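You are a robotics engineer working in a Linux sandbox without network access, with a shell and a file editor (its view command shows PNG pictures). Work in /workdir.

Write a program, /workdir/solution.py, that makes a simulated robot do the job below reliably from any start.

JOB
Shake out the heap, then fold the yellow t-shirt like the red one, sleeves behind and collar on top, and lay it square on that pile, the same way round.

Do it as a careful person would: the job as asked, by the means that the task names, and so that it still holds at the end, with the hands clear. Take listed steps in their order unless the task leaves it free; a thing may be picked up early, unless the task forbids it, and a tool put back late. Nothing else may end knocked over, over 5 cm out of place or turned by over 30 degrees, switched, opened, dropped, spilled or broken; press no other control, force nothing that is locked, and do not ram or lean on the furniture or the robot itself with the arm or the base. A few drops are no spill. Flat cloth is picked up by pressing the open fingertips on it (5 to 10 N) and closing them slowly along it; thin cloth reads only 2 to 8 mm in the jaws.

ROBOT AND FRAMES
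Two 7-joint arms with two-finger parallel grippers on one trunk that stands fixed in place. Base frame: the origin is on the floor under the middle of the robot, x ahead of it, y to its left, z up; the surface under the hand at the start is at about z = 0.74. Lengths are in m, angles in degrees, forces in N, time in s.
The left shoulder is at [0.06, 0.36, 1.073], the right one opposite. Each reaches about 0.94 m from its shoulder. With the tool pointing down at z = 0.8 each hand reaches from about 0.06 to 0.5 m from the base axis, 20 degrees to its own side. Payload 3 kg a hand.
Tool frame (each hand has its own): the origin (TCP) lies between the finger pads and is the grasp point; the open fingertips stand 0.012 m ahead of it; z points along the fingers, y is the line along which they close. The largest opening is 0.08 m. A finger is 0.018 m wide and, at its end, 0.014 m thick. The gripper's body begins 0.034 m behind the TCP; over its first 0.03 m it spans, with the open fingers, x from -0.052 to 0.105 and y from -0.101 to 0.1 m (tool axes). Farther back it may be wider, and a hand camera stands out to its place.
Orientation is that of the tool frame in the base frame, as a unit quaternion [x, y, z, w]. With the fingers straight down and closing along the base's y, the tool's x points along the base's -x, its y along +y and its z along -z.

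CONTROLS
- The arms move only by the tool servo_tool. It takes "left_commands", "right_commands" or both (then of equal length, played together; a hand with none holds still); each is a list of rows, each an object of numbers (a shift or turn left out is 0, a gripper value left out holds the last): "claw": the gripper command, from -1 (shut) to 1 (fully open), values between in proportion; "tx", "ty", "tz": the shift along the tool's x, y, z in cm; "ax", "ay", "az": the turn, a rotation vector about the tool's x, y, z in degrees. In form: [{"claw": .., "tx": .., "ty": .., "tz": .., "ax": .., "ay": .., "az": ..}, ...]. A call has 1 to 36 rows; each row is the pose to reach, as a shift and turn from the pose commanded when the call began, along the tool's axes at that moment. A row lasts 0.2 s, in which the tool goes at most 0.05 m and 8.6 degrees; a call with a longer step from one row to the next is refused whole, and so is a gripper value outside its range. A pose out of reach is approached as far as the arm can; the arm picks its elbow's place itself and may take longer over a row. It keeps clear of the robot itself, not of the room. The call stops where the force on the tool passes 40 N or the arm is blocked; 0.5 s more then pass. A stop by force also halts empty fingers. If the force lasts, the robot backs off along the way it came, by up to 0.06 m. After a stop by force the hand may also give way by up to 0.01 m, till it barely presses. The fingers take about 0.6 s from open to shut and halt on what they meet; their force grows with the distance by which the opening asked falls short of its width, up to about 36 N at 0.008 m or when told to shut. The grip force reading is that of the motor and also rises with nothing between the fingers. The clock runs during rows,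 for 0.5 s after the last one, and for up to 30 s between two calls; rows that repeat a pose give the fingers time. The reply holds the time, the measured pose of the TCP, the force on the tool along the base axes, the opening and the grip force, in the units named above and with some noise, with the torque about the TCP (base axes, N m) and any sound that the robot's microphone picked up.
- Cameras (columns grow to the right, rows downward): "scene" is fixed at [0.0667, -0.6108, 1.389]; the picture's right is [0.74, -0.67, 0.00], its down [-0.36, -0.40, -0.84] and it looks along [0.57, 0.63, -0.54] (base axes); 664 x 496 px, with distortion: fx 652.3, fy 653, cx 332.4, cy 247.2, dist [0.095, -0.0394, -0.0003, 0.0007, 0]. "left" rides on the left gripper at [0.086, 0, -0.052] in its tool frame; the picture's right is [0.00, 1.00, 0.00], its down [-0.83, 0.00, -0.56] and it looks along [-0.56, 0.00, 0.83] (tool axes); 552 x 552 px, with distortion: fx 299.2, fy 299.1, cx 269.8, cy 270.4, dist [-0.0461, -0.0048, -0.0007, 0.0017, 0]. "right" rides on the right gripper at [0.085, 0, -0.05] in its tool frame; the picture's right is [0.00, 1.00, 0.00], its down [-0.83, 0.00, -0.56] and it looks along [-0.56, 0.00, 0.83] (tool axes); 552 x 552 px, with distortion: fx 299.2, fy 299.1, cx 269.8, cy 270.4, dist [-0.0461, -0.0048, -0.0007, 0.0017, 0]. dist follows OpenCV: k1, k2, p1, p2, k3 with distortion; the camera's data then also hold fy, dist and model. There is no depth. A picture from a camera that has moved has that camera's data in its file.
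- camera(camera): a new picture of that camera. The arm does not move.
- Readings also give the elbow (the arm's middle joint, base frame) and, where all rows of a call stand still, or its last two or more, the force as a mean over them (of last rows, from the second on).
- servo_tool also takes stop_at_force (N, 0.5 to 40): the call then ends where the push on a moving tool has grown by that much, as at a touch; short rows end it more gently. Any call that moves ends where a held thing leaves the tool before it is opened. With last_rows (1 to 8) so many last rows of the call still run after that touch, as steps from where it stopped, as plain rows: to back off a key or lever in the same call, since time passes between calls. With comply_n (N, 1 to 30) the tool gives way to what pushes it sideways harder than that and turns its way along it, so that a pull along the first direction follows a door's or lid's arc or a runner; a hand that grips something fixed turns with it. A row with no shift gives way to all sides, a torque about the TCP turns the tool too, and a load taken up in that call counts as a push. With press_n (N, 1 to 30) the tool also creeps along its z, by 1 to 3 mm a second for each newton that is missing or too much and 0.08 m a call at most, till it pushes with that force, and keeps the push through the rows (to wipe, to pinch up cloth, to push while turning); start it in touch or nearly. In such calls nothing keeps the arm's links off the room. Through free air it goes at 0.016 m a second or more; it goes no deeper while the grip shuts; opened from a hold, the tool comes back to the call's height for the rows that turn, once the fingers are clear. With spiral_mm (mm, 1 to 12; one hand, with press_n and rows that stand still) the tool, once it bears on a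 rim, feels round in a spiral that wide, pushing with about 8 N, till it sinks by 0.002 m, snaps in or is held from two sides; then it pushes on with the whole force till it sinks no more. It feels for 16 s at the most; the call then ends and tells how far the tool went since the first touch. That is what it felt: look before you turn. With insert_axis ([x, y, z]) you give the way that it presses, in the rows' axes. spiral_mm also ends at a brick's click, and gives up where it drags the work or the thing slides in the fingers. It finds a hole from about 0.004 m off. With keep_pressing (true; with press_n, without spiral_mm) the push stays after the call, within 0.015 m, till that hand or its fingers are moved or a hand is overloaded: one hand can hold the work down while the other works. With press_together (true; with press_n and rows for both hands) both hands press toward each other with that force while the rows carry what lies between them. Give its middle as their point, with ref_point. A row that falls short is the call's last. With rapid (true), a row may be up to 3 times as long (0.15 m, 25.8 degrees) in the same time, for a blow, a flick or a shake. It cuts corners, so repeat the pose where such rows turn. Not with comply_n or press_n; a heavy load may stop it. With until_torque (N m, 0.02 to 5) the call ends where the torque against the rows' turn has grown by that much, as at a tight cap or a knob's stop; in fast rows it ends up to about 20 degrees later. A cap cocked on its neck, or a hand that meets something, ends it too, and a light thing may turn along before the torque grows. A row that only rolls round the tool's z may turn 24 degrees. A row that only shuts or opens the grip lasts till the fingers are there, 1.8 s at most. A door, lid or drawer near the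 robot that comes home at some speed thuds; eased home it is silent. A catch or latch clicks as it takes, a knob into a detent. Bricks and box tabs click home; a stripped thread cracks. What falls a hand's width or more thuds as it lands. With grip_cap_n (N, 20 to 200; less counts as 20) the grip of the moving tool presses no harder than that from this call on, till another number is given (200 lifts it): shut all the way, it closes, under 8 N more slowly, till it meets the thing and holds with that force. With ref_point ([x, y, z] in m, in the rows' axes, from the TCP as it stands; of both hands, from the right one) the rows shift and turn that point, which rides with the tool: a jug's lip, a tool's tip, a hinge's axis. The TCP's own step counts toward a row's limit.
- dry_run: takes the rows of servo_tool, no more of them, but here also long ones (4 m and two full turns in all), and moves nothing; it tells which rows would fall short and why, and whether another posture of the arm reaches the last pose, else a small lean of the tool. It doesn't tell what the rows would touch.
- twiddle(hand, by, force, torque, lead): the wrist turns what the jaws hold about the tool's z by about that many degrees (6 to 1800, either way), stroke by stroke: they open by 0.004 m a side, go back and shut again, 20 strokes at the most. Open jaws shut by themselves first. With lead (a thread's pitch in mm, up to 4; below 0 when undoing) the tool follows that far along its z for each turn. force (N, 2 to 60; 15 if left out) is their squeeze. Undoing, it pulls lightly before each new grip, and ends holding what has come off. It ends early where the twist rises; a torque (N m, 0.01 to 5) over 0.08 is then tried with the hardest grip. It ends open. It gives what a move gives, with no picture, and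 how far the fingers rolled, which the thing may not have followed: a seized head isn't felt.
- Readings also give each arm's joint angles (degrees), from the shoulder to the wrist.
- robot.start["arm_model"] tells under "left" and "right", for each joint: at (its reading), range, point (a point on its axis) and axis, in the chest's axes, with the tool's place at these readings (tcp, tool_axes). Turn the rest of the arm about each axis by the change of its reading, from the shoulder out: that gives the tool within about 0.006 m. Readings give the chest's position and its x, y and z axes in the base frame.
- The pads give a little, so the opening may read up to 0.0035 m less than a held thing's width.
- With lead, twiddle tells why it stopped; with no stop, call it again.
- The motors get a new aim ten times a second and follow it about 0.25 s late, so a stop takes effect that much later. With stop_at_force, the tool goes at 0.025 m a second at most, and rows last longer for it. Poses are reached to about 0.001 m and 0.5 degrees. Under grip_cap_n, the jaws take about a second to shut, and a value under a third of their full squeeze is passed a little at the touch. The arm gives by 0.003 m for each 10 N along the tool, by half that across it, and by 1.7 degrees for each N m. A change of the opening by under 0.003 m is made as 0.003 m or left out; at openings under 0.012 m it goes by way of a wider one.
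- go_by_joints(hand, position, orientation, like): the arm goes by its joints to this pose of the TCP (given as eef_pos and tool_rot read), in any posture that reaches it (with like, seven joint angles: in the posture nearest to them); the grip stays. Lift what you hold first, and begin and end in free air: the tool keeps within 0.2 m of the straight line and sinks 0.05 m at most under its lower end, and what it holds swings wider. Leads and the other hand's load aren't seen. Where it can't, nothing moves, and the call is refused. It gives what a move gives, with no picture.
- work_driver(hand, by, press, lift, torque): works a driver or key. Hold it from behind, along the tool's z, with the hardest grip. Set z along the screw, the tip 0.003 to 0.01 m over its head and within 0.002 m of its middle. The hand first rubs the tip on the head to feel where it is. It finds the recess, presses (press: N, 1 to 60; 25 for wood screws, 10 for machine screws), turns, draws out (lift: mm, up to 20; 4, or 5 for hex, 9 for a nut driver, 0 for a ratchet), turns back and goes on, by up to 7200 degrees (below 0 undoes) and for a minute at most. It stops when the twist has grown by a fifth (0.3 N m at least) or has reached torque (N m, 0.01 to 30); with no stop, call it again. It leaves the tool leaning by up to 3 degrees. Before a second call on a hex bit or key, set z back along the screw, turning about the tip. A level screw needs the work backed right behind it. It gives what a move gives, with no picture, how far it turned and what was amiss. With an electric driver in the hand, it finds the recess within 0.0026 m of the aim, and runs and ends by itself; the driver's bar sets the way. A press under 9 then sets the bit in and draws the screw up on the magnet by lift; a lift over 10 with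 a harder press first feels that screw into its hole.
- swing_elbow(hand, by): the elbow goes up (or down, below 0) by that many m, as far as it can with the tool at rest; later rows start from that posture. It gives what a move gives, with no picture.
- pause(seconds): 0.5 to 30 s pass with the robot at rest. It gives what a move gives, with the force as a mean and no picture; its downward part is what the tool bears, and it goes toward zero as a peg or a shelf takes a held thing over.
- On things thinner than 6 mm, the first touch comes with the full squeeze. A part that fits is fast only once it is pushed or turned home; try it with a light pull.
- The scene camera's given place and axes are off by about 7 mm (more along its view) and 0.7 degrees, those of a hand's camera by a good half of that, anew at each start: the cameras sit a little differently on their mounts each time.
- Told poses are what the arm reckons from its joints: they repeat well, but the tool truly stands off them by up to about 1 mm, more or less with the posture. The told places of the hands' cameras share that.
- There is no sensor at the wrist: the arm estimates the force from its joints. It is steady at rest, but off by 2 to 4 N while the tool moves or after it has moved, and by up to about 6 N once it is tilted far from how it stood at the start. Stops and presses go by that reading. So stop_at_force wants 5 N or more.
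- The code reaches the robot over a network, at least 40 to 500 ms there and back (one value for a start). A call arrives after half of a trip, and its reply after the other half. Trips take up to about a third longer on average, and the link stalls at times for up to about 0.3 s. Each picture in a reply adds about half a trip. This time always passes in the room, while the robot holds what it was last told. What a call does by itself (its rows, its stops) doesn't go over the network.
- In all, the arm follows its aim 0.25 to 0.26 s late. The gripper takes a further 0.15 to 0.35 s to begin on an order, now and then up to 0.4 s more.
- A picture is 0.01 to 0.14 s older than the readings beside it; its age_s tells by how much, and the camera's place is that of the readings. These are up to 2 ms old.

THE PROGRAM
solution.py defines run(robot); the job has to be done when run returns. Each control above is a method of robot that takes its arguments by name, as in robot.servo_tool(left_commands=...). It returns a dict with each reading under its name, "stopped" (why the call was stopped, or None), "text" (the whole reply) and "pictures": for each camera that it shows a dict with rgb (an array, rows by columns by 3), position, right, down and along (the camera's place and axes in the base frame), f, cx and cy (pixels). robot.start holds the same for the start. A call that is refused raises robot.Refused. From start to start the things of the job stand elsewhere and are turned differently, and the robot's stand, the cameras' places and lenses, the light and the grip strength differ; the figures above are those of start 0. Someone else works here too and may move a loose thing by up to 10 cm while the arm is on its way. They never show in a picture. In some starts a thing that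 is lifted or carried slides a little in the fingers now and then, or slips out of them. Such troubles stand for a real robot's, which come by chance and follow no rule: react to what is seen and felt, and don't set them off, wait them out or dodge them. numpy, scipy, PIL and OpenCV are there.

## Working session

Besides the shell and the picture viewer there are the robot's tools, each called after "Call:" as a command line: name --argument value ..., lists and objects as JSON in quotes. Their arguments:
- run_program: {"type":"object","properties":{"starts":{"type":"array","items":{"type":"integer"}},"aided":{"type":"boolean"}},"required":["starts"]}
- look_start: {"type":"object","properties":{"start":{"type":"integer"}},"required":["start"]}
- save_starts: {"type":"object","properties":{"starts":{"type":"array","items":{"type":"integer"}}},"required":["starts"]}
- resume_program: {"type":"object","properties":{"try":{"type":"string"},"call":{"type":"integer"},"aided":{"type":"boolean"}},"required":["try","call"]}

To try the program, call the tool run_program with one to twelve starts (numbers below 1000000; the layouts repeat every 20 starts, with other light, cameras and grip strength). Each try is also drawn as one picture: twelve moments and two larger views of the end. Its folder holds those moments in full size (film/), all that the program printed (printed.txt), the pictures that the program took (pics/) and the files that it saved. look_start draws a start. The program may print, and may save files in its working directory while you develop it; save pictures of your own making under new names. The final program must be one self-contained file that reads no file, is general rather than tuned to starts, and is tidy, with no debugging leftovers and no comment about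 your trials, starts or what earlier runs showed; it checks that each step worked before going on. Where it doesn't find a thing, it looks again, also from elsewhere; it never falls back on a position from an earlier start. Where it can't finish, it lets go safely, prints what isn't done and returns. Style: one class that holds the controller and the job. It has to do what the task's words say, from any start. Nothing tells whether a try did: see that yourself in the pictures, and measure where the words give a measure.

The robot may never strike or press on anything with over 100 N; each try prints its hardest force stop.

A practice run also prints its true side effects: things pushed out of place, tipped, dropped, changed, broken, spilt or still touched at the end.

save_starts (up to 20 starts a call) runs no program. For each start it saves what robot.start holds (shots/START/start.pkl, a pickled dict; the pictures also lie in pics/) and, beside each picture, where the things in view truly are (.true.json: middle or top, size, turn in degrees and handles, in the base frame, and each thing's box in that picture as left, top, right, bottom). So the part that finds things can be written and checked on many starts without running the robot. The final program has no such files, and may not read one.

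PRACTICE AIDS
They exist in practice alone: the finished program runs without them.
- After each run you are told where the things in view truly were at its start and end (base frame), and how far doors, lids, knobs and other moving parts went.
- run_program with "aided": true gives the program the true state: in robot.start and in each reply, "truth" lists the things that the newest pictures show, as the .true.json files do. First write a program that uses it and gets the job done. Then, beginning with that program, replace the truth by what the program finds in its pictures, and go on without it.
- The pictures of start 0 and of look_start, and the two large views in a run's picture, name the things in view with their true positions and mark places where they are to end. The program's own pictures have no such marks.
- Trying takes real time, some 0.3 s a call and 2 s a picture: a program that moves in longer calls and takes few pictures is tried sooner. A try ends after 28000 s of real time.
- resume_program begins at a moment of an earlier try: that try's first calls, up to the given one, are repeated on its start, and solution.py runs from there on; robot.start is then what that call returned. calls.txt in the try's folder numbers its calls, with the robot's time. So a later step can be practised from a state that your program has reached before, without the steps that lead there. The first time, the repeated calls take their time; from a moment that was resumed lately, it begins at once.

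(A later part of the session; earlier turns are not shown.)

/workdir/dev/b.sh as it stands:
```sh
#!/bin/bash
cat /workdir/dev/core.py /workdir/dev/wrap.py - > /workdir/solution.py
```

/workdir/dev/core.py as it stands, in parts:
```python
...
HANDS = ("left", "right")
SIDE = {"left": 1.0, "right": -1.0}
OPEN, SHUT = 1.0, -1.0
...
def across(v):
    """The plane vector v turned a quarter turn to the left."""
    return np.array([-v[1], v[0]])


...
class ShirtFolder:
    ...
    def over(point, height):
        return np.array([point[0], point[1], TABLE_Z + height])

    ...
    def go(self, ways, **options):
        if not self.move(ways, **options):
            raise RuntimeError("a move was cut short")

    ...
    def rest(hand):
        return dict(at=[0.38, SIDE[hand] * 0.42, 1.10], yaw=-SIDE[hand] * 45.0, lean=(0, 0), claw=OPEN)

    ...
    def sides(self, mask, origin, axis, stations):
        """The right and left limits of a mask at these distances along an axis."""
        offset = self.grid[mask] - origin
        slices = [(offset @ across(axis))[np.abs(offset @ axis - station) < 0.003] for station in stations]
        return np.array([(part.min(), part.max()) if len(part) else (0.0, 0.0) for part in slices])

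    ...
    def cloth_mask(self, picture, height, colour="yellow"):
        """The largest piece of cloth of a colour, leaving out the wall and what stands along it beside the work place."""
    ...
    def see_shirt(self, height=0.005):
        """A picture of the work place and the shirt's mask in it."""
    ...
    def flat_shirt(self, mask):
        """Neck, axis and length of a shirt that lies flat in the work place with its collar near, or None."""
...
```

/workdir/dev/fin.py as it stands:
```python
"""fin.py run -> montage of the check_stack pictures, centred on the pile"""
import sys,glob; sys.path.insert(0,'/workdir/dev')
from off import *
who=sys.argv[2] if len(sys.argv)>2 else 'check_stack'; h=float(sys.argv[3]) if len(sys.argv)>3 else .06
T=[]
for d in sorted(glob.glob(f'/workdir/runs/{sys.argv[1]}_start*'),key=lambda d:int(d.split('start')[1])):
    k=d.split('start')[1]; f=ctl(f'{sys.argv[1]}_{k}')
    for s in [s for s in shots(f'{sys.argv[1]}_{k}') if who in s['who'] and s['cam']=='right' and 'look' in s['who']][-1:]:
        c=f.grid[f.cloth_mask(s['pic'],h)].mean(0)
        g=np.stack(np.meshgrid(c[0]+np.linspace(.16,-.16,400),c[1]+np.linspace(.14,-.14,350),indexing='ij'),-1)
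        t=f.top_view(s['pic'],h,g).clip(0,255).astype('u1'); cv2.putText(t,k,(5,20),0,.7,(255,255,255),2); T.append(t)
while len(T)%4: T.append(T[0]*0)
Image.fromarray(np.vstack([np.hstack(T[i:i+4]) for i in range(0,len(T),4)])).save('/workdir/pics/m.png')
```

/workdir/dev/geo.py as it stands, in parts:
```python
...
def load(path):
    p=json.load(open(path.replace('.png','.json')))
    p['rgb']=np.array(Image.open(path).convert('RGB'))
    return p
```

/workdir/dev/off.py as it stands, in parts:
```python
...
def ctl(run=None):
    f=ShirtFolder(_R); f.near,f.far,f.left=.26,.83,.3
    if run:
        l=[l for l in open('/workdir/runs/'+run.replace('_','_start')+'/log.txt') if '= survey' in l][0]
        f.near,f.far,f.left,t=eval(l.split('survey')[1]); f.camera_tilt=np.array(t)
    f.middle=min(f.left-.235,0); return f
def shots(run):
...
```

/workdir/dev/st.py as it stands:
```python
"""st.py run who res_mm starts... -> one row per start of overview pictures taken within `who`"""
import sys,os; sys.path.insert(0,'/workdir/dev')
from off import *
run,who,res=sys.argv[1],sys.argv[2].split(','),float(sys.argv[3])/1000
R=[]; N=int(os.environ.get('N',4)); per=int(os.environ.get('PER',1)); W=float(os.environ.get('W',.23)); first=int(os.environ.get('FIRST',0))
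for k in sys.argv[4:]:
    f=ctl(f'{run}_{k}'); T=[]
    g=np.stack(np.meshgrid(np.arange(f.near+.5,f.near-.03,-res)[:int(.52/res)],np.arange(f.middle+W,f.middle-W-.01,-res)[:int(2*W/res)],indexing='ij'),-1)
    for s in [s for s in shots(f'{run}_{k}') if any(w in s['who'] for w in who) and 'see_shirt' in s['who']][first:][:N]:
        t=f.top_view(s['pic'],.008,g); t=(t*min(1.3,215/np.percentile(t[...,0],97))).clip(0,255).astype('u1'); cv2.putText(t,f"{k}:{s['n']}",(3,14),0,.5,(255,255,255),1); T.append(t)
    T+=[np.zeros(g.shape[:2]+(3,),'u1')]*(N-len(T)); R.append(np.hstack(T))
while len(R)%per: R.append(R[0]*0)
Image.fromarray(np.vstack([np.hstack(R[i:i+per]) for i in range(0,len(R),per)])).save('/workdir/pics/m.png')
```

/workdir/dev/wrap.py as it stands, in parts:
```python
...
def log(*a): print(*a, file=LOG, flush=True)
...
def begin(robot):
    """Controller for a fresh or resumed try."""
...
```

View /workdir/pics/m.png

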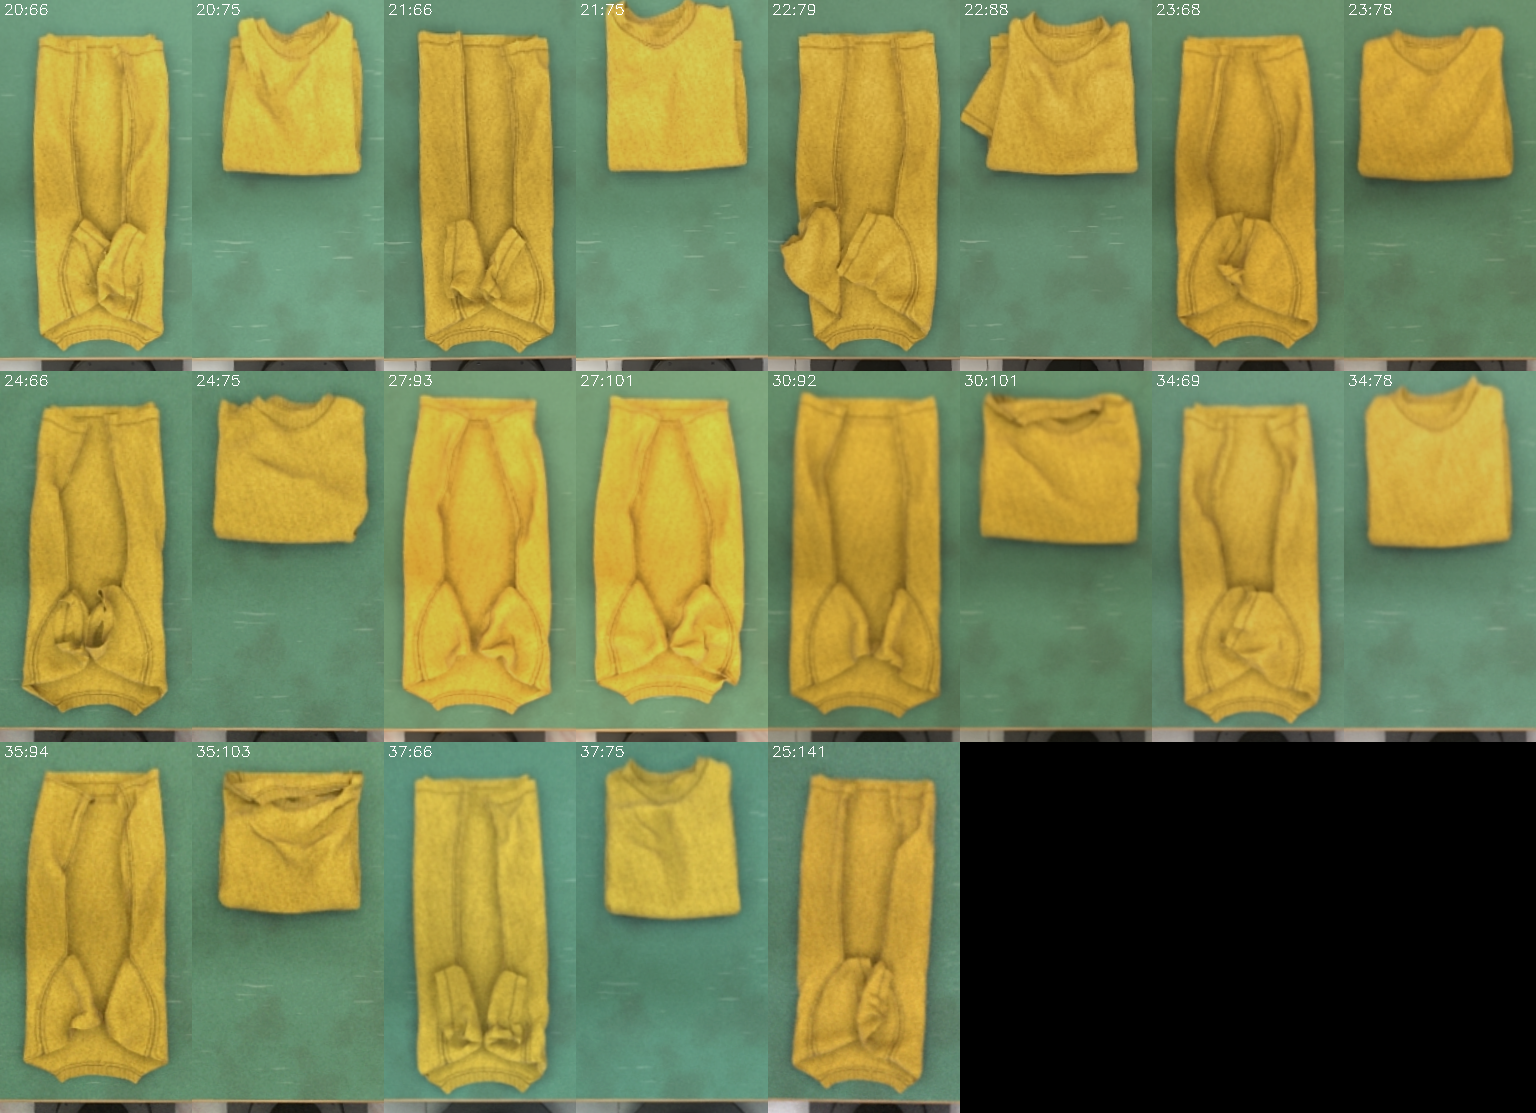

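```bash
cd /workdir; cat > dev/tab.py <<'E'
import sys,re; sys.path.insert(0,'/workdir/dev')
from off import *
run=sys.argv[1]
for k in sys.argv[2:]:
    f=ctl(f'{run}_{k}'); S=shots(f'{run}_{k}'); L=open(f'/workdir/runs/{run}_start{k}/log.txt').read().split('\n')
    P=[s for s in S if 'fold_sides' in s['who'] and 'see_shirt' in s['who']]; A=[s for s in S if 'fold_across' in s['who'] and 'see_shirt' in s['who']]
    if not A: continue
    M=[f.cloth_mask(s['pic'],.005) for s in (P[0],P[1],A[0])]; sh=f.flat_shirt(M[0]); n,a=sh['neck'],sh['axis']
    U=[.06,.1,.14,.18,.22,.3,.4]
    W=[f.sides(m,n,a,U)*[-1,1] for m in M]
    for hand,c,sg in (('L',1,1),('R',0,-1)):
        pos=[(np.array(eval(re.search(hand+r'(\[.*?\])',l).group(1))[:2])-n,float(re.search(r' g([\d.]+)',l).group(1))) for i,l in enumerate(L) if (' flap/fold_sides' in l or ' flap/fold_sides' in L[min(i+1,len(L)-1)]) and ' '+hand+'[' in l and int(l.split()[0])<A[0]['n']]
        v=[sg*p@across(a) for p,g in pos]
        mm=lambda x:' '.join(f'{y*1000:4.0f}' for y in x)
        print(k,hand,'flat',mm(W[0][1:4,c]),'|hem',mm(W[1][[1,2,3,6],c]),'|hand',mm(v),'g',pos[-1][1],'|mid',mm([(v[0]+v[1])/2,(v[-1]+v[-2])/2]),'|strip',mm(W[2][:,c]))
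E
python dev/tab.py 023 20 21 37 22 23 24 34 25 27 30 35
```

```text
20 L flat  208  203  178 |hem  198  197  184   98 |hand  130   57  170   17 g 3.8 |mid   94   93 |strip   84   86   89   90   93   95   94
20 R flat  200  181  162 |hem  196  177  148   88 |hand  133   55  153   37 g 3.6 |mid   94   95 |strip   91   90   91   92   93   93   88
21 L flat  212  193  172 |hem  205  195  166  103 |hand  130   57  167   23 g 3.7 |mid   93   95 |strip   82   83   85   86   88   86   85
21 R flat  207  187  166 |hem  195  187  152   97 |hand  137   55  159   31 g 5.1 |mid   96   95 |strip   98   99   97  100  100  100   95
37 L flat  193  182  163 |hem  191  180  153   92 |hand  130   56  154   34 g 4.1 |mid   93   94 |strip   94   93   92   93   96   94   90
37 R flat  183  170  155 |hem  185  166  145   81 |hand  130   54  140   46 g 7.0 |mid   92   93 |strip   82   89   88   91   90   88   83
22 L flat  220  208  174 |hem  198  206  180   98 |hand  136   56  178   12 g 3.6 |mid   96   95 |strip   79  108  120   96   98   97   96
22 R flat  230  216  202 |hem  180  228  202  100 |hand  133   56  194   -7 g 3.2 |mid   95   94 |strip   95   98  100  100  100  101   96
23 L flat  212  201  197 |hem  190  207  187   88 |hand  130   57  180    8 g 2.6 |mid   93   94 |strip  110  108  105  107  105  100   88
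23 R flat  210  194  159 |hem  192  198  175   90 |hand  128   57  175   12 g 3.5 |mid   93   94 |strip   89   90   90   91   93   94   88
24 L flat  201  194  164 |hem  197  196  176   92 |hand  132   55  166   20 g 2.3 |mid   94   93 |strip  104  103   98  100  101   99   92
24 R flat  213  206  181 |hem  189  210  189   76 |hand  133   55  182    6 g 2.3 |mid   94   94 |strip   96   93   90   89   87   87   78
34 L flat  239  221  207 |hem  207  233  201   95 |hand  133   59  203  -13 g 2.5 |mid   96   95 |strip   93   95   95   95   99   99   95
34 R flat  239  221  197 |hem  185  231  203   95 |hand  130   58  201  -11 g 3.1 |mid   94   95 |strip   97   97   95   95   93   91   85
25 L flat  216  208  199 |hem  198  214  191   84 |hand  126   58  186    2 g 2.5 |mid   92   94 |strip  101   98   94   97   97   95   86
25 R flat  209  184  159 |hem  195  186  151   94 |hand  133   56  161   27 g 2.2 |mid   95   94 |strip   79   83   84   85   87   92   92
27 L flat  198  186  175 |hem  198  180  161   89 |hand  131   58  153   37 g 3.6 |mid   94   95 |strip  108  106  104  107  107  104   91
27 R flat  184  176  163 |hem  182  168  147   77 |hand  129   61  140   49 g 4.1 |mid   95   94 |strip  100   98  102  101   99   94   77
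30 L flat  216  199  183 |hem  202  201  177  100 |hand  134   56  174   12 g 3.5 |mid   95   93 |strip  104  104  103  103  102  101  100
30 R flat  190  179  167 |hem  188  173  153  102 |hand  132   58  145   50 g 3.2 |mid   95   97 |strip  108  108  105  107  106  105  102
35 L flat  194  182  167 |hem  192  176  157   81 |hand  127   57  148   38 g 4.5 |mid   92   93 |strip  102  100  100   99   99   96   81
35 R flat  172  166  155 |hem  176  160  147   99 |hand  127   63  136   52 g 5.1 |mid   95   94 |strip   98   96   94   95   95   98   93
```

```bash
cd /workdir; python - <<'E'
import json,glob
for k in range(0,20):
    for p in glob.glob(f'shots/{k}/pics/*.true.json'):
        T=json.load(open(p)); T=T if isinstance(T,list) else T.get('things') or list(T.values())[0]
        R=[o for o in T if 'folded' in o['name']]
        if len(R)==2: print(k,[{a:b for a,b in o.items() if a not in('box','name')} for o in R]); break
E
grep -h "yellow" runs/023_start21/*.txt | head -2 | cut -c1-600; python - <<'E'
import sys; sys.path.insert(0,'/workdir/dev')
from off import *
for k in (20,21,27,30,34,37):
    s=[s for s in shots(f'023_{k}') if 'check_stack' in s['who']][0]; print(k,s['shirt'])
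E
```

```text
0 [{'centre': [0.483, -0.464, 0.771], 'size': [0.189, 0.229, 0.021], 'yaw': -95.0, 'tilt': 0, 'foot_top_z': [0.761, 0.782]}, {'centre': [0.493, -0.466, 0.75], 'size': [0.189, 0.229, 0.021], 'yaw': -98.0, 'tilt': 0, 'foot_top_z': [0.738, 0.762]}]
1 [{'centre': [0.472, -0.523, 0.771], 'size': [0.189, 0.229, 0.021], 'yaw': -76.0, 'tilt': 0, 'foot_top_z': [0.761, 0.782]}, {'centre': [0.482, -0.511, 0.75], 'size': [0.189, 0.229, 0.021], 'yaw': -79.0, 'tilt': 0, 'foot_top_z': [0.738, 0.762]}]
2 [{'centre': [0.439, -0.422, 0.771], 'size': [0.189, 0.229, 0.021], 'yaw': -76.0, 'tilt': 0, 'foot_top_z': [0.761, 0.782]}, {'centre': [0.449, -0.409, 0.75], 'size': [0.189, 0.229, 0.021], 'yaw': -78.0, 'tilt': 0, 'foot_top_z': [0.738, 0.762]}]
3 [{'centre': [0.417, -0.557, 0.771], 'size': [0.189, 0.229, 0.021], 'yaw': -100.0, 'tilt': 0, 'foot_top_z': [0.761, 0.782]}, {'centre': [0.426, -0.559, 0.75], 'size': [0.189, 0.229, 0.021], 'yaw': -103.0, 'tilt': 0, 'foot_top_z': [0.738, 0.762]}]
4 [{'centre': [0.475, -0.555, 0.771], 'size': [0.189, 0.229, 0.021], 'yaw': -87.0, 'tilt': 0, 'foot_top_z': [0.761, 0.782]}, {'centre': [0.486, -0.55, 0.75], 'size': [0.189, 0.229, 0.021], 'yaw': -90.0, 'tilt': 0, 'foot_top_z': [0.738, 0.762]}]
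5 [{'centre': [0.433, -0.584, 0.771], 'size': [0.189, 0.229, 0.021], 'yaw': -68.0, 'tilt': 0, 'foot_top_z': [0.761, 0.782]}, {'centre': [0.441, -0.576, 0.75], 'size': [0.189, 0.229, 0.021], 'yaw': -70.0, 'tilt': 0, 'foot_top_z': [0.738, 0.762]}]
6 [{'centre': [0.422, -0.449, 0.771], 'size': [0.189, 0.229, 0.021], 'yaw': -87.0, 'tilt': 0, 'foot_top_z': [0.761, 0.782]}, {'centre': [0.433, -0.444, 0.75], 'size': [0.189, 0.229, 0.021], 'yaw': -90.0, 'tilt': 0, 'foot_top_z': [0.738, 0.762]}]
7 [{'centre': [0.472, -0.563, 0.771], 'size': [0.189, 0.229, 0.021], 'yaw': -98.0, 'tilt': 0, 'foot_top_z': [0.761, 0.782]}, {'centre': [0.482, -0.567, 0.75], 'size': [0.189, 0.229, 0.021], 'yaw': -100.0, 'tilt': 0, 'foot_top_z': [0.738, 0.762]}]
8 [{'centre': [0.414, -0.604, 0.771], 'size': [0.189, 0.229, 0.021], 'yaw': -79.0, 'tilt': 0, 'foot_top_z': [0.761, 0.782]}, {'centre': [0.425, -0.592, 0.75], 'size': [0.189, 0.229, 0.021], 'yaw': -82.0, 'tilt': 0, 'foot_top_z': [0.738, 0.762]}]
9 [{'centre': [0.424, -0.566, 0.771], 'size': [0.189, 0.229, 0.021], 'yaw': -82.0, 'tilt': 0, 'foot_top_z': [0.761, 0.782]}, {'centre': [0.436, -0.556, 0.75], 'size': [0.189, 0.229, 0.021], 'yaw': -85.0, 'tilt': 0, 'foot_top_z': [0.738, 0.762]}]
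10 [{'centre': [0.432, -0.51, 0.771], 'size': [0.189, 0.229, 0.021], 'yaw': -79.0, 'tilt': 0, 'foot_top_z': [0.761, 0.782]}, {'centre': [0.443, -0.498, 0.75], 'size': [0.189, 0.229, 0.021], 'yaw': -81.0, 'tilt': 0, 'foot_top_z': [0.738, 0.762]}]
11 [{'centre': [0.428, -0.581, 0.771], 'size': [0.189, 0.229, 0.021], 'yaw': -76.0, 'tilt': 0, 'foot_top_z': [0.761, 0.782]}, {'centre': [0.438, -0.568, 0.75], 'size': [0.189, 0.229, 0.021], 'yaw': -79.0, 'tilt': 0, 'foot_top_z': [0.738, 0.762]}]
12 [{'centre': [0.448, -0.468, 0.771], 'size': [0.189, 0.229, 0.021], 'yaw': -93.0, 'tilt': 0, 'foot_top_z': [0.761, 0.782]}, {'centre': [0.458, -0.468, 0.75], 'size': [0.189, 0.229, 0.021], 'yaw': -96.0, 'tilt': 0, 'foot_top_z': [0.738, 0.762]}]
13 [{'centre': [0.464, -0.474, 0.771], 'size': [0.189, 0.229, 0.021], 'yaw': -96.0, 'tilt': 0, 'foot_top_z': [0.761, 0.782]}, {'centre': [0.474, -0.477, 0.75], 'size': [0.189, 0.229, 0.021], 'yaw': -99.0, 'tilt': 0, 'foot_top_z': [0.738, 0.762]}]
14 [{'centre': [0.412, -0.573, 0.771], 'size': [0.189, 0.229, 0.021], 'yaw': -99.0, 'tilt': 0, 'foot_top_z': [0.761, 0.782]}, {'centre': [0.422, -0.576, 0.75], 'size': [0.189, 0.229, 0.021], 'yaw': -101.0, 'tilt': 0, 'foot_top_z': [0.738, 0.762]}]
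15 [{'centre': [0.451, -0.628, 0.771], 'size': [0.189, 0.229, 0.021], 'yaw': -89.0, 'tilt': 0, 'foot_top_z': [0.761, 0.782]}, {'centre': [0.461, -0.624, 0.75], 'size': [0.189, 0.229, 0.021], 'yaw': -91.0, 'tilt': 0, 'foot_top_z': [0.738, 0.762]}]
16 [{'centre': [0.453, -0.527, 0.771], 'size': [0.189, 0.229, 0.021], 'yaw': -89.0, 'tilt': 0, 'foot_top_z': [0.761, 0.782]}, {'centre': [0.463, -0.523, 0.75], 'size': [0.189, 0.229, 0.021], 'yaw': -91.0, 'tilt': 0, 'foot_top_z': [0.738, 0.762]}]
17 [{'centre': [0.517, -0.471, 0.771], 'size': [0.189, 0.229, 0.021], 'yaw': -91.0, 'tilt': 0, 'foot_top_z': [0.761, 0.782]}, {'centre': [0.527, -0.469, 0.75], 'size': [0.189, 0.229, 0.021], 'yaw': -93.0, 'tilt': 0, 'foot_top_z': [0.738, 0.762]}]
18 [{'centre': [0.422, -0.563, 0.771], 'size': [0.189, 0.229, 0.021], 'yaw': -87.0, 'tilt': 0, 'foot_top_z': [0.761, 0.782]}, {'centre': [0.433, -0.557, 0.75], 'size': [0.189, 0.229, 0.021], 'yaw': -90.0, 'tilt': 0, 'foot_top_z': [0.738, 0.762]}]
19 [{'centre': [0.482, -0.622, 0.771], 'size': [0.189, 0.229, 0.021], 'yaw': -74.0, 'tilt': 0, 'foot_top_z': [0.761, 0.782]}, {'centre': [0.491, -0.61, 0.75], 'size': [0.189, 0.229, 0.021], 'yaw': -77.0, 'tilt': 0, 'foot_top_z': [0.738, 0.762]}]
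20 {'name': 'yellow t-shirt', 'centre': [0.397, -0.007, 0.795], 'corners': [[0.296, 0.084, 0.791], [0.306, -0.102, 0.79], [0.5, -0.085, 0.797], [0.485, 0.099, 0.783]], 'top_z': 0.82, 'own_corners': [[0.484, 0.041, 0.791], [0.486, -0.025, 0.793], [0.402, -0.077, 0.8], [0.399, -0.007, 0.787]], 'lies_open': 0.26, 'neck': [0.495, -0.01, 0.789]}
21 {'name': 'yellow t-shirt', 'centre': [0.409, -0.028, 0.794], 'corners': [[0.304, 0.052, 0.792], [0.317, -0.132, 0.789], [0.528, -0.109, 0.792], [0.52, 0.056, 0.811]], 'top_z': 0.818, 'own_corners': [[0.493, 0.01, 0.798], [0.48, -0.06, 0.791], [0.469, -0.047, 0.791], [0.38, 0.048, 0.797]], 'lies_open': 0.28, 'neck': [0.519, -0.003, 0.783]}
27 {'name': 'yellow t-shirt', 'centre': [0.402, -0.081, 0.793], 'corners': [[0.309, 0.025, 0.795], [0.315, -0.188, 0.806], [0.5, -0.177, 0.809], [0.49, 0.024, 0.794]], 'top_z': 0.818, 'own_corners': [[0.483, -0.071, 0.791], [0.478, -0.097, 0.795], [0.422, -0.09, 0.793], [0.438, -0.076, 0.788]], 'lies_open': 0.3, 'neck': [0.51, -0.082, 0.786]}
30 {'name': 'yellow t-shirt', 'centre': [0.357, -0.004, 0.792], 'corners': [[0.262, 0.097, 0.795], [0.264, -0.112, 0.79], [0.463, -0.095, 0.788], [0.458, 0.103, 0.78]], 'top_z': 0.811, 'own_corners': [[0.445, 0.038, 0.793], [0.449, -0.039, 0.79], [0.347, -0.019, 0.794], [0.396, -0.009, 0.786]], 'lies_open': 0.31, 'neck': [0.471, -0.007, 0.783]}
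34 {'name': 'yellow t-shirt', 'centre': [0.349, -0.017, 0.793], 'corners': [[0.244, 0.068, 0.796], [0.26, -0.117, 0.797], [0.456, -0.101, 0.797], [0.433, 0.087, 0.784]], 'top_z': 0.813, 'own_corners': [[0.427, 0.018, 0.79], [0.421, -0.039, 0.793], [0.384, 0.018, 0.795], [0.381, -0.05, 0.791]], 'lies_open': 0.28, 'neck': [0.455, -0.012, 0.783]}
37 {'name': 'yellow t-shirt', 'centre': [0.449, -0.013, 0.795], 'corners': [[0.349, 0.063, 0.799], [0.36, -0.112, 0.791], [0.553, -0.089, 0.798], [0.541, 0.08, 0.784]], 'top_z': 0.82, 'own_corners': [[0.539, 0.012, 0.791], [0.531, -0.028, 0.791], [0.462, -0.035, 0.799], [0.433, 0.043, 0.794]], 'lies_open': 0.26, 'neck': [0.552, -0.004, 0.787]}
```

```bash
cd /workdir; N=9 PER=1 W=.3 python dev/st.py 023 lay_flat 3.2 25 28 27 30 35; grep -E "= (spread|find_hem|flat_shirt|neckline|has_moved)|CAM.*see_shirt" runs/023_start25/log.txt | cut -c1-150 | head -60
```

```text
10 CAM 5 right look/see_shirt/lay_flat 0.2 top 0.851 [[0.553, -0.144, 0.741], [0.481, -0.154, 0.741], [0.425, -0.051, 0.741], [0.529, -0.226, 0.741]] 
  = flat_shirt  None
  = find_hem  None
  = spread [inward] [[0.324,0.215],[0.325,-0.215]]
23 CAM 7 right look/see_shirt/lay_flat 0.66 top 0.78 [[0.582, -0.169, 0.742], [0.58, 0.145, 0.745], [0.33, 0.223, 0.754], [0.327, -0.21, 0.75]] [0.417
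  = flat_shirt  None
  = find_hem  [{at=[0.58,-0.168] sharp=0.614},{at=[0.586,0.14] sharp=0.646}]
  = spread [outward] [[0.678,0.15],[0.678,-0.151]]
35 CAM 9 right look/see_shirt/lay_flat 0.97 top 0.775 [[0.691, -0.165, 0.742], [0.699, 0.154, 0.752], [0.352, 0.206, 0.746], [0.362, -0.234, 0.754]] [
  = flat_shirt  {neck=[0.271,0.011] axis=[0.999,-0.038] length=0.428}
  = neckline  0.060
  = find_hem  None
  = spread [sideways] [[0.355,0.001],[0.656,-0.0]]
49 CAM 12 right look/see_shirt/lay_flat 0.67 top 0.777 [[0.658, 0.031, 0.742], [0.338, 0.025, 0.746], [0.327, -0.209, 0.747], [0.695, -0.193, 0.741]] 
  = flat_shirt  None
  = find_hem  None
  = spread [outward] [[0.681,0.152],[0.679,-0.152]]
60 CAM 14 right look/see_shirt/lay_flat 0.92 top 0.766 [[0.732, 0.15, 0.763], [0.712, -0.15, 0.759], [0.381, -0.132, 0.756], [0.385, 0.161, 0.76]] [0.
  = flat_shirt  None
  = find_hem  None
  = spread [inward] [[0.326,0.232],[0.326,-0.239]]
71 CAM 16 right look/see_shirt/lay_flat 0.58 top 0.769 [[0.297, 0.226, 0.742], [0.53, 0.094, 0.755], [0.494, -0.206, 0.749], [0.477, -0.016, 0.741]] [
  = flat_shirt  None
  = find_hem  None
  = spread [inward] [[0.326,0.232],[0.325,-0.266]]
83 CAM 18 right look/see_shirt/lay_flat 0.65 top 0.773 [[0.326, 0.248, 0.75], [0.496, 0.017, 0.757], [0.316, -0.279, 0.76], [0.606, 0.094, 0.747]] [0.
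  = flat_shirt  None
  = find_hem  None
  = spread [inward] [[0.328,0.233],[0.327,-0.266]]
95 CAM 20 right look/see_shirt/lay_flat 0.74 top 0.768 [[0.633, 0.136, 0.742], [0.585, -0.185, 0.747], [0.292, -0.217, 0.75], [0.331, 0.248, 0.753]] [
  = flat_shirt  None
  = find_hem  [{at=[0.586,-0.182] sharp=0.678},{at=[0.636,0.126] sharp=0.607}]
  = spread [outward] [[0.679,0.152],[0.679,-0.151]]
107 CAM 22 right look/see_shirt/lay_flat 0.94 top 0.782 [[0.709, 0.154, 0.743], [0.699, -0.164, 0.746], [0.346, -0.201, 0.741], [0.354, 0.209, 0.746]]
  = flat_shirt  {neck=[0.279,0.002] axis=[1.0,-0.017] length=0.427}
  = neckline  0.013
113 CAM 24 right look/see_shirt/fold_sides 0.94 top 0.782 [[0.709, 0.154, 0.743], [0.699, -0.164, 0.746], [0.346, -0.201, 0.741], [0.354, 0.209, 0.746
125 CAM 27 right look/see_shirt/fold_sides 0.75 top 0.774 [[0.699, 0.03, 0.774], [0.698, -0.043, 0.762], [0.374, -0.193, 0.741], [0.393, 0.214, 0.746]
127 CAM 28 right look/see_shirt/fold_sides 0.75 top 0.774 [[0.699, 0.03, 0.774], [0.698, -0.043, 0.762], [0.374, -0.193, 0.741], [0.393, 0.214, 0.746]
139 CAM 31 right look/see_shirt/fold_sides 0.52 top 0.785 [[0.702, 0.015, 0.758], [0.697, -0.043, 0.762], [0.36, -0.016, 0.769], [0.384, -0.006, 0.754
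141 CAM 32 right look/see_shirt/fold_across 0.52 top 0.785 [[0.702, 0.015, 0.758], [0.697, -0.043, 0.762], [0.36, -0.016, 0.769], [0.384, -0.006, 0.75
```

View /workdir/pics/m.png

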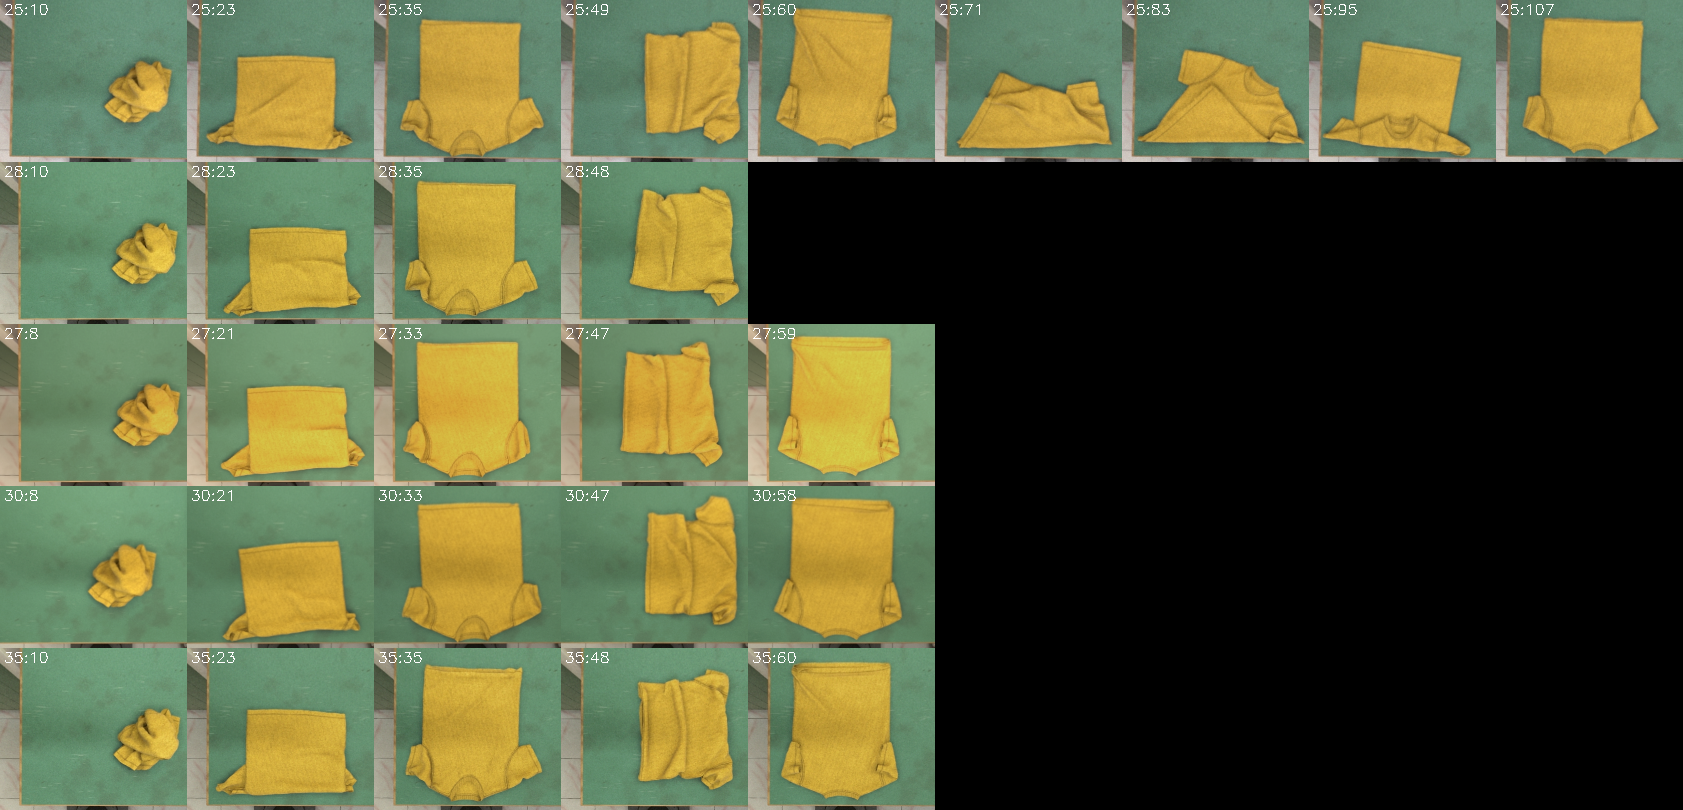

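```bash
cd /workdir
cat >> dev/wrap.py <<'E'
def known(f, near, far, left, tilt=(0, 0, 0)):
    f.near, f.far, f.left, f.camera_tilt = near, far, left, np.array(tilt, float); f.middle = min(left - 0.235, 0.0); f.pile_size = (0.211, 0.17)
E
grep "= survey" runs/023_start30/log.txt; sed -n 88,94p runs/023_start30/calls.txt | cut -c1-120
S=$(grep "= survey" runs/023_start30/log.txt | sed 's/.*survey *//'); dev/b.sh <<E
def run(robot):
    px, f = begin(robot); known(f, *$S)
    neck, axis = np.array([0.277, 0.0]), np.array([1.0, -0.008])
    def meas():
        _, m = f.see_shirt(0.01); W = f.sides(m, neck, axis, [.04, .08, .12, .16, .2, .25, .3, .35, .4]) * 1000
        log('L', W[:, 1].round(), 'R', (-W[:, 0]).round())
    def stroke(hand, u, v, d, tip):
        out = SIDE[hand] * across(axis); a = neck + u * axis + v * out; b = a - d * out
        ways = {h: [f.rest(h)] for h in HANDS}
        ways[hand] = [dict(at=f.over(a, 0.18), yaw=-SIDE[hand] * 90.0, lean=(0, 0), claw=OPEN), dict(at=f.over(a, 0.05))]
        f.go(ways, settle=0)
        f.go({hand: [dict(at=f.over(a, tip + 0.012)), dict(at=f.over(a, tip + 0.012)), dict(at=f.over(b, tip + 0.012))]}, step=0.015)
        f.go({hand: [dict(at=f.over(b, 0.03)), dict(at=f.over(b, 0.06))]}, step=0.02, settle=0)
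    meas()
    stroke('left', 0.14, 0.082, 0.03, 0.008); stroke('right', 0.14, 0.085, 0.03, 0.005); meas()
    stroke('left', 0.33, 0.082, 0.03, 0.005); stroke('right', 0.33, 0.085, 0.03, 0.003); meas()
E
```

```text
  = survey  [0.261,0.845,0.317,[0.005,0.008,0.0]]
88 187.9 s servo_tool
89 189.6 s servo_tool
90 189.8 s camera
91 191.1 s servo_tool
92 191.2 s camera
93 193.1 s servo_tool
94 197.5 s go_by_joints
```

Call:
resume_program --try "023_start30" --call 91 --aided true

```text
start 30: the program ran to its end; ended at 221 s after 18 calls; force stops 0; side effects: none; picture: runs/024_start30/film.png
truly, at the start (base frame, m): yellow t-shirt middle [0.474, -0.099, 0.772], its own corners (two of the hem, then the upper outer ends) [[0.553, -0.094, 0.741], [0.481, -0.104, 0.741], [0.425, -0.001, 0.741], [0.529, -0.176, 0.741]], the middle of its top edge [0.39, -0.077, 0.745], 20% lying open; folded red t-shirt middle [0.432, -0.51, 0.771], turned -79.0 degrees; folded blue t-shirt middle [0.443, -0.498, 0.75], turned -81.0 degrees
truly, at the end (base frame, m): yellow t-shirt middle [0.489, 0.005, 0.749], its own corners (two of the hem, then the upper outer ends) [[0.71, 0.01, 0.757], [0.706, -0.032, 0.77], [0.37, -0.013, 0.758], [0.366, -0.006, 0.759]], the middle of its top edge [0.291, 0.008, 0.742], 49% lying open; light switch rocker middle [0.833, 0.15, 1.193], turned to 7.0 degrees (shut -7.0, open 7.0)
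truly, parts that move: light switch rocker turns from -7 (shut) to 7 (open) degrees: 7 at the start, 7 to 7 on the way, 7 at the end
```

```bash
cd /workdir; cut -c1-190 runs/024_start30/log.txt | grep -v CAM; python - <<'E'
s=open('dev/off.py').read()
s=s.replace("""        l=[l for l in open('/workdir/runs/'+run.replace('_','_start')+'/log.txt') if '= survey' in l][0]""","""        l=[l for p in ['/workdir/runs/'+run.replace('_','_start')+'/log.txt']+sorted(glob.glob('/workdir/runs/*_start'+run.split('_')[1]+'/log.txt'))[::-1] for l in open(p) if '= survey' in l][0]""")
open('dev/off.py','w').write(s)
E
N=3 W=.135 python dev/st.py 024 meas 0.9 30
```

```text
1 look/see_shirt/meas t=192.3 r=2 L[0.38,0.42,1.099] F[-0.2,0.0,-0.4] g80.0 j4,-9 R[0.501,-0.04,1.23] F[-1.1,0.0,2.0] g80.0 j33,8 
L [106. 109. 107. 105. 106. 106. 104. 105. 101.] R [102. 103. 101. 101. 102. 102. 100.  99.  97.]
3 stroke t=194.7 r=6 L[0.416,0.082,0.789] F[-0.6,-0.3,-0.9] g80.0 j33,-6 R[0.381,-0.421,1.1] F[0.5,0.9,1.2] g80.0 j22,-21 
4 stroke t=196.7 r=19 L[0.417,0.051,0.76] F[-1.1,0.6,-0.7] g80.0 j36,-7 
5 stroke t=197.9 r=26 L[0.418,0.051,0.801] F[-0.3,-1.5,-0.7] g80.0 j35,-6 
6 stroke t=199.9 r=30 L[0.38,0.42,1.099] F[-1.3,1.1,0.0] g80.0 j5,-10 R[0.416,-0.086,0.791] F[0.4,0.0,1.8] g80.0 j52,14 
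7 stroke t=202.2 r=47 R[0.417,-0.057,0.758] F[-0.1,-2.4,5.8] g80.0 j53,18 
8 stroke t=203.4 r=58 R[0.417,-0.056,0.798] F[0.7,1.1,1.3] g80.0 j56,14 
9 look/see_shirt/meas t=205.6 r=60 L[0.38,0.42,1.1] F[-1.4,0.0,0.8] g80.0 j5,-10 R[0.5,-0.04,1.23] F[-0.5,-0.7,1.6] g80.0 j51,10 
L [106. 109. 105. 103. 104. 104. 104. 103. 101.] R [86. 81. 77. 75. 78. 86. 92. 95. 99.]
11 stroke t=208.6 r=67 L[0.608,0.08,0.79] F[-1.2,-0.1,-0.6] g80.0 j27,0 R[0.38,-0.42,1.101] F[0.0,0.2,1.4] g80.0 j38,-32 
12 stroke t=210.8 r=86 L[0.608,0.049,0.757] F[-0.6,0.8,0.1] g80.0 j29,-0 
13 stroke t=212.8 r=95 L[0.606,0.048,0.8] F[-0.9,-0.4,-0.8] g80.0 j29,-0 
14 stroke t=215.2 r=97 L[0.38,0.421,1.099] F[0.3,-0.1,-1.3] g80.0 j6,-11 R[0.606,-0.088,0.789] F[1.6,0.0,2.2] g80.0 j61,38 
15 stroke t=217.4 r=113 R[0.607,-0.058,0.757] F[1.3,-1.7,6.4] g80.0 j60,40 
16 stroke t=218.7 r=123 R[0.606,-0.056,0.799] F[0.4,-0.6,1.3] g80.0 j62,36 
17 look/see_shirt/meas t=220.9 r=126 L[0.38,0.42,1.1] F[-1.2,-0.5,-0.1] g80.0 j6,-10 R[0.501,-0.042,1.23] F[0.0,0.2,1.5] g80.0 j91,19 
L [108. 109. 107. 103. 102.  98.  92.  91.  87.] R [90. 83. 77. 73. 70. 68. 66. 67. 73.]
```

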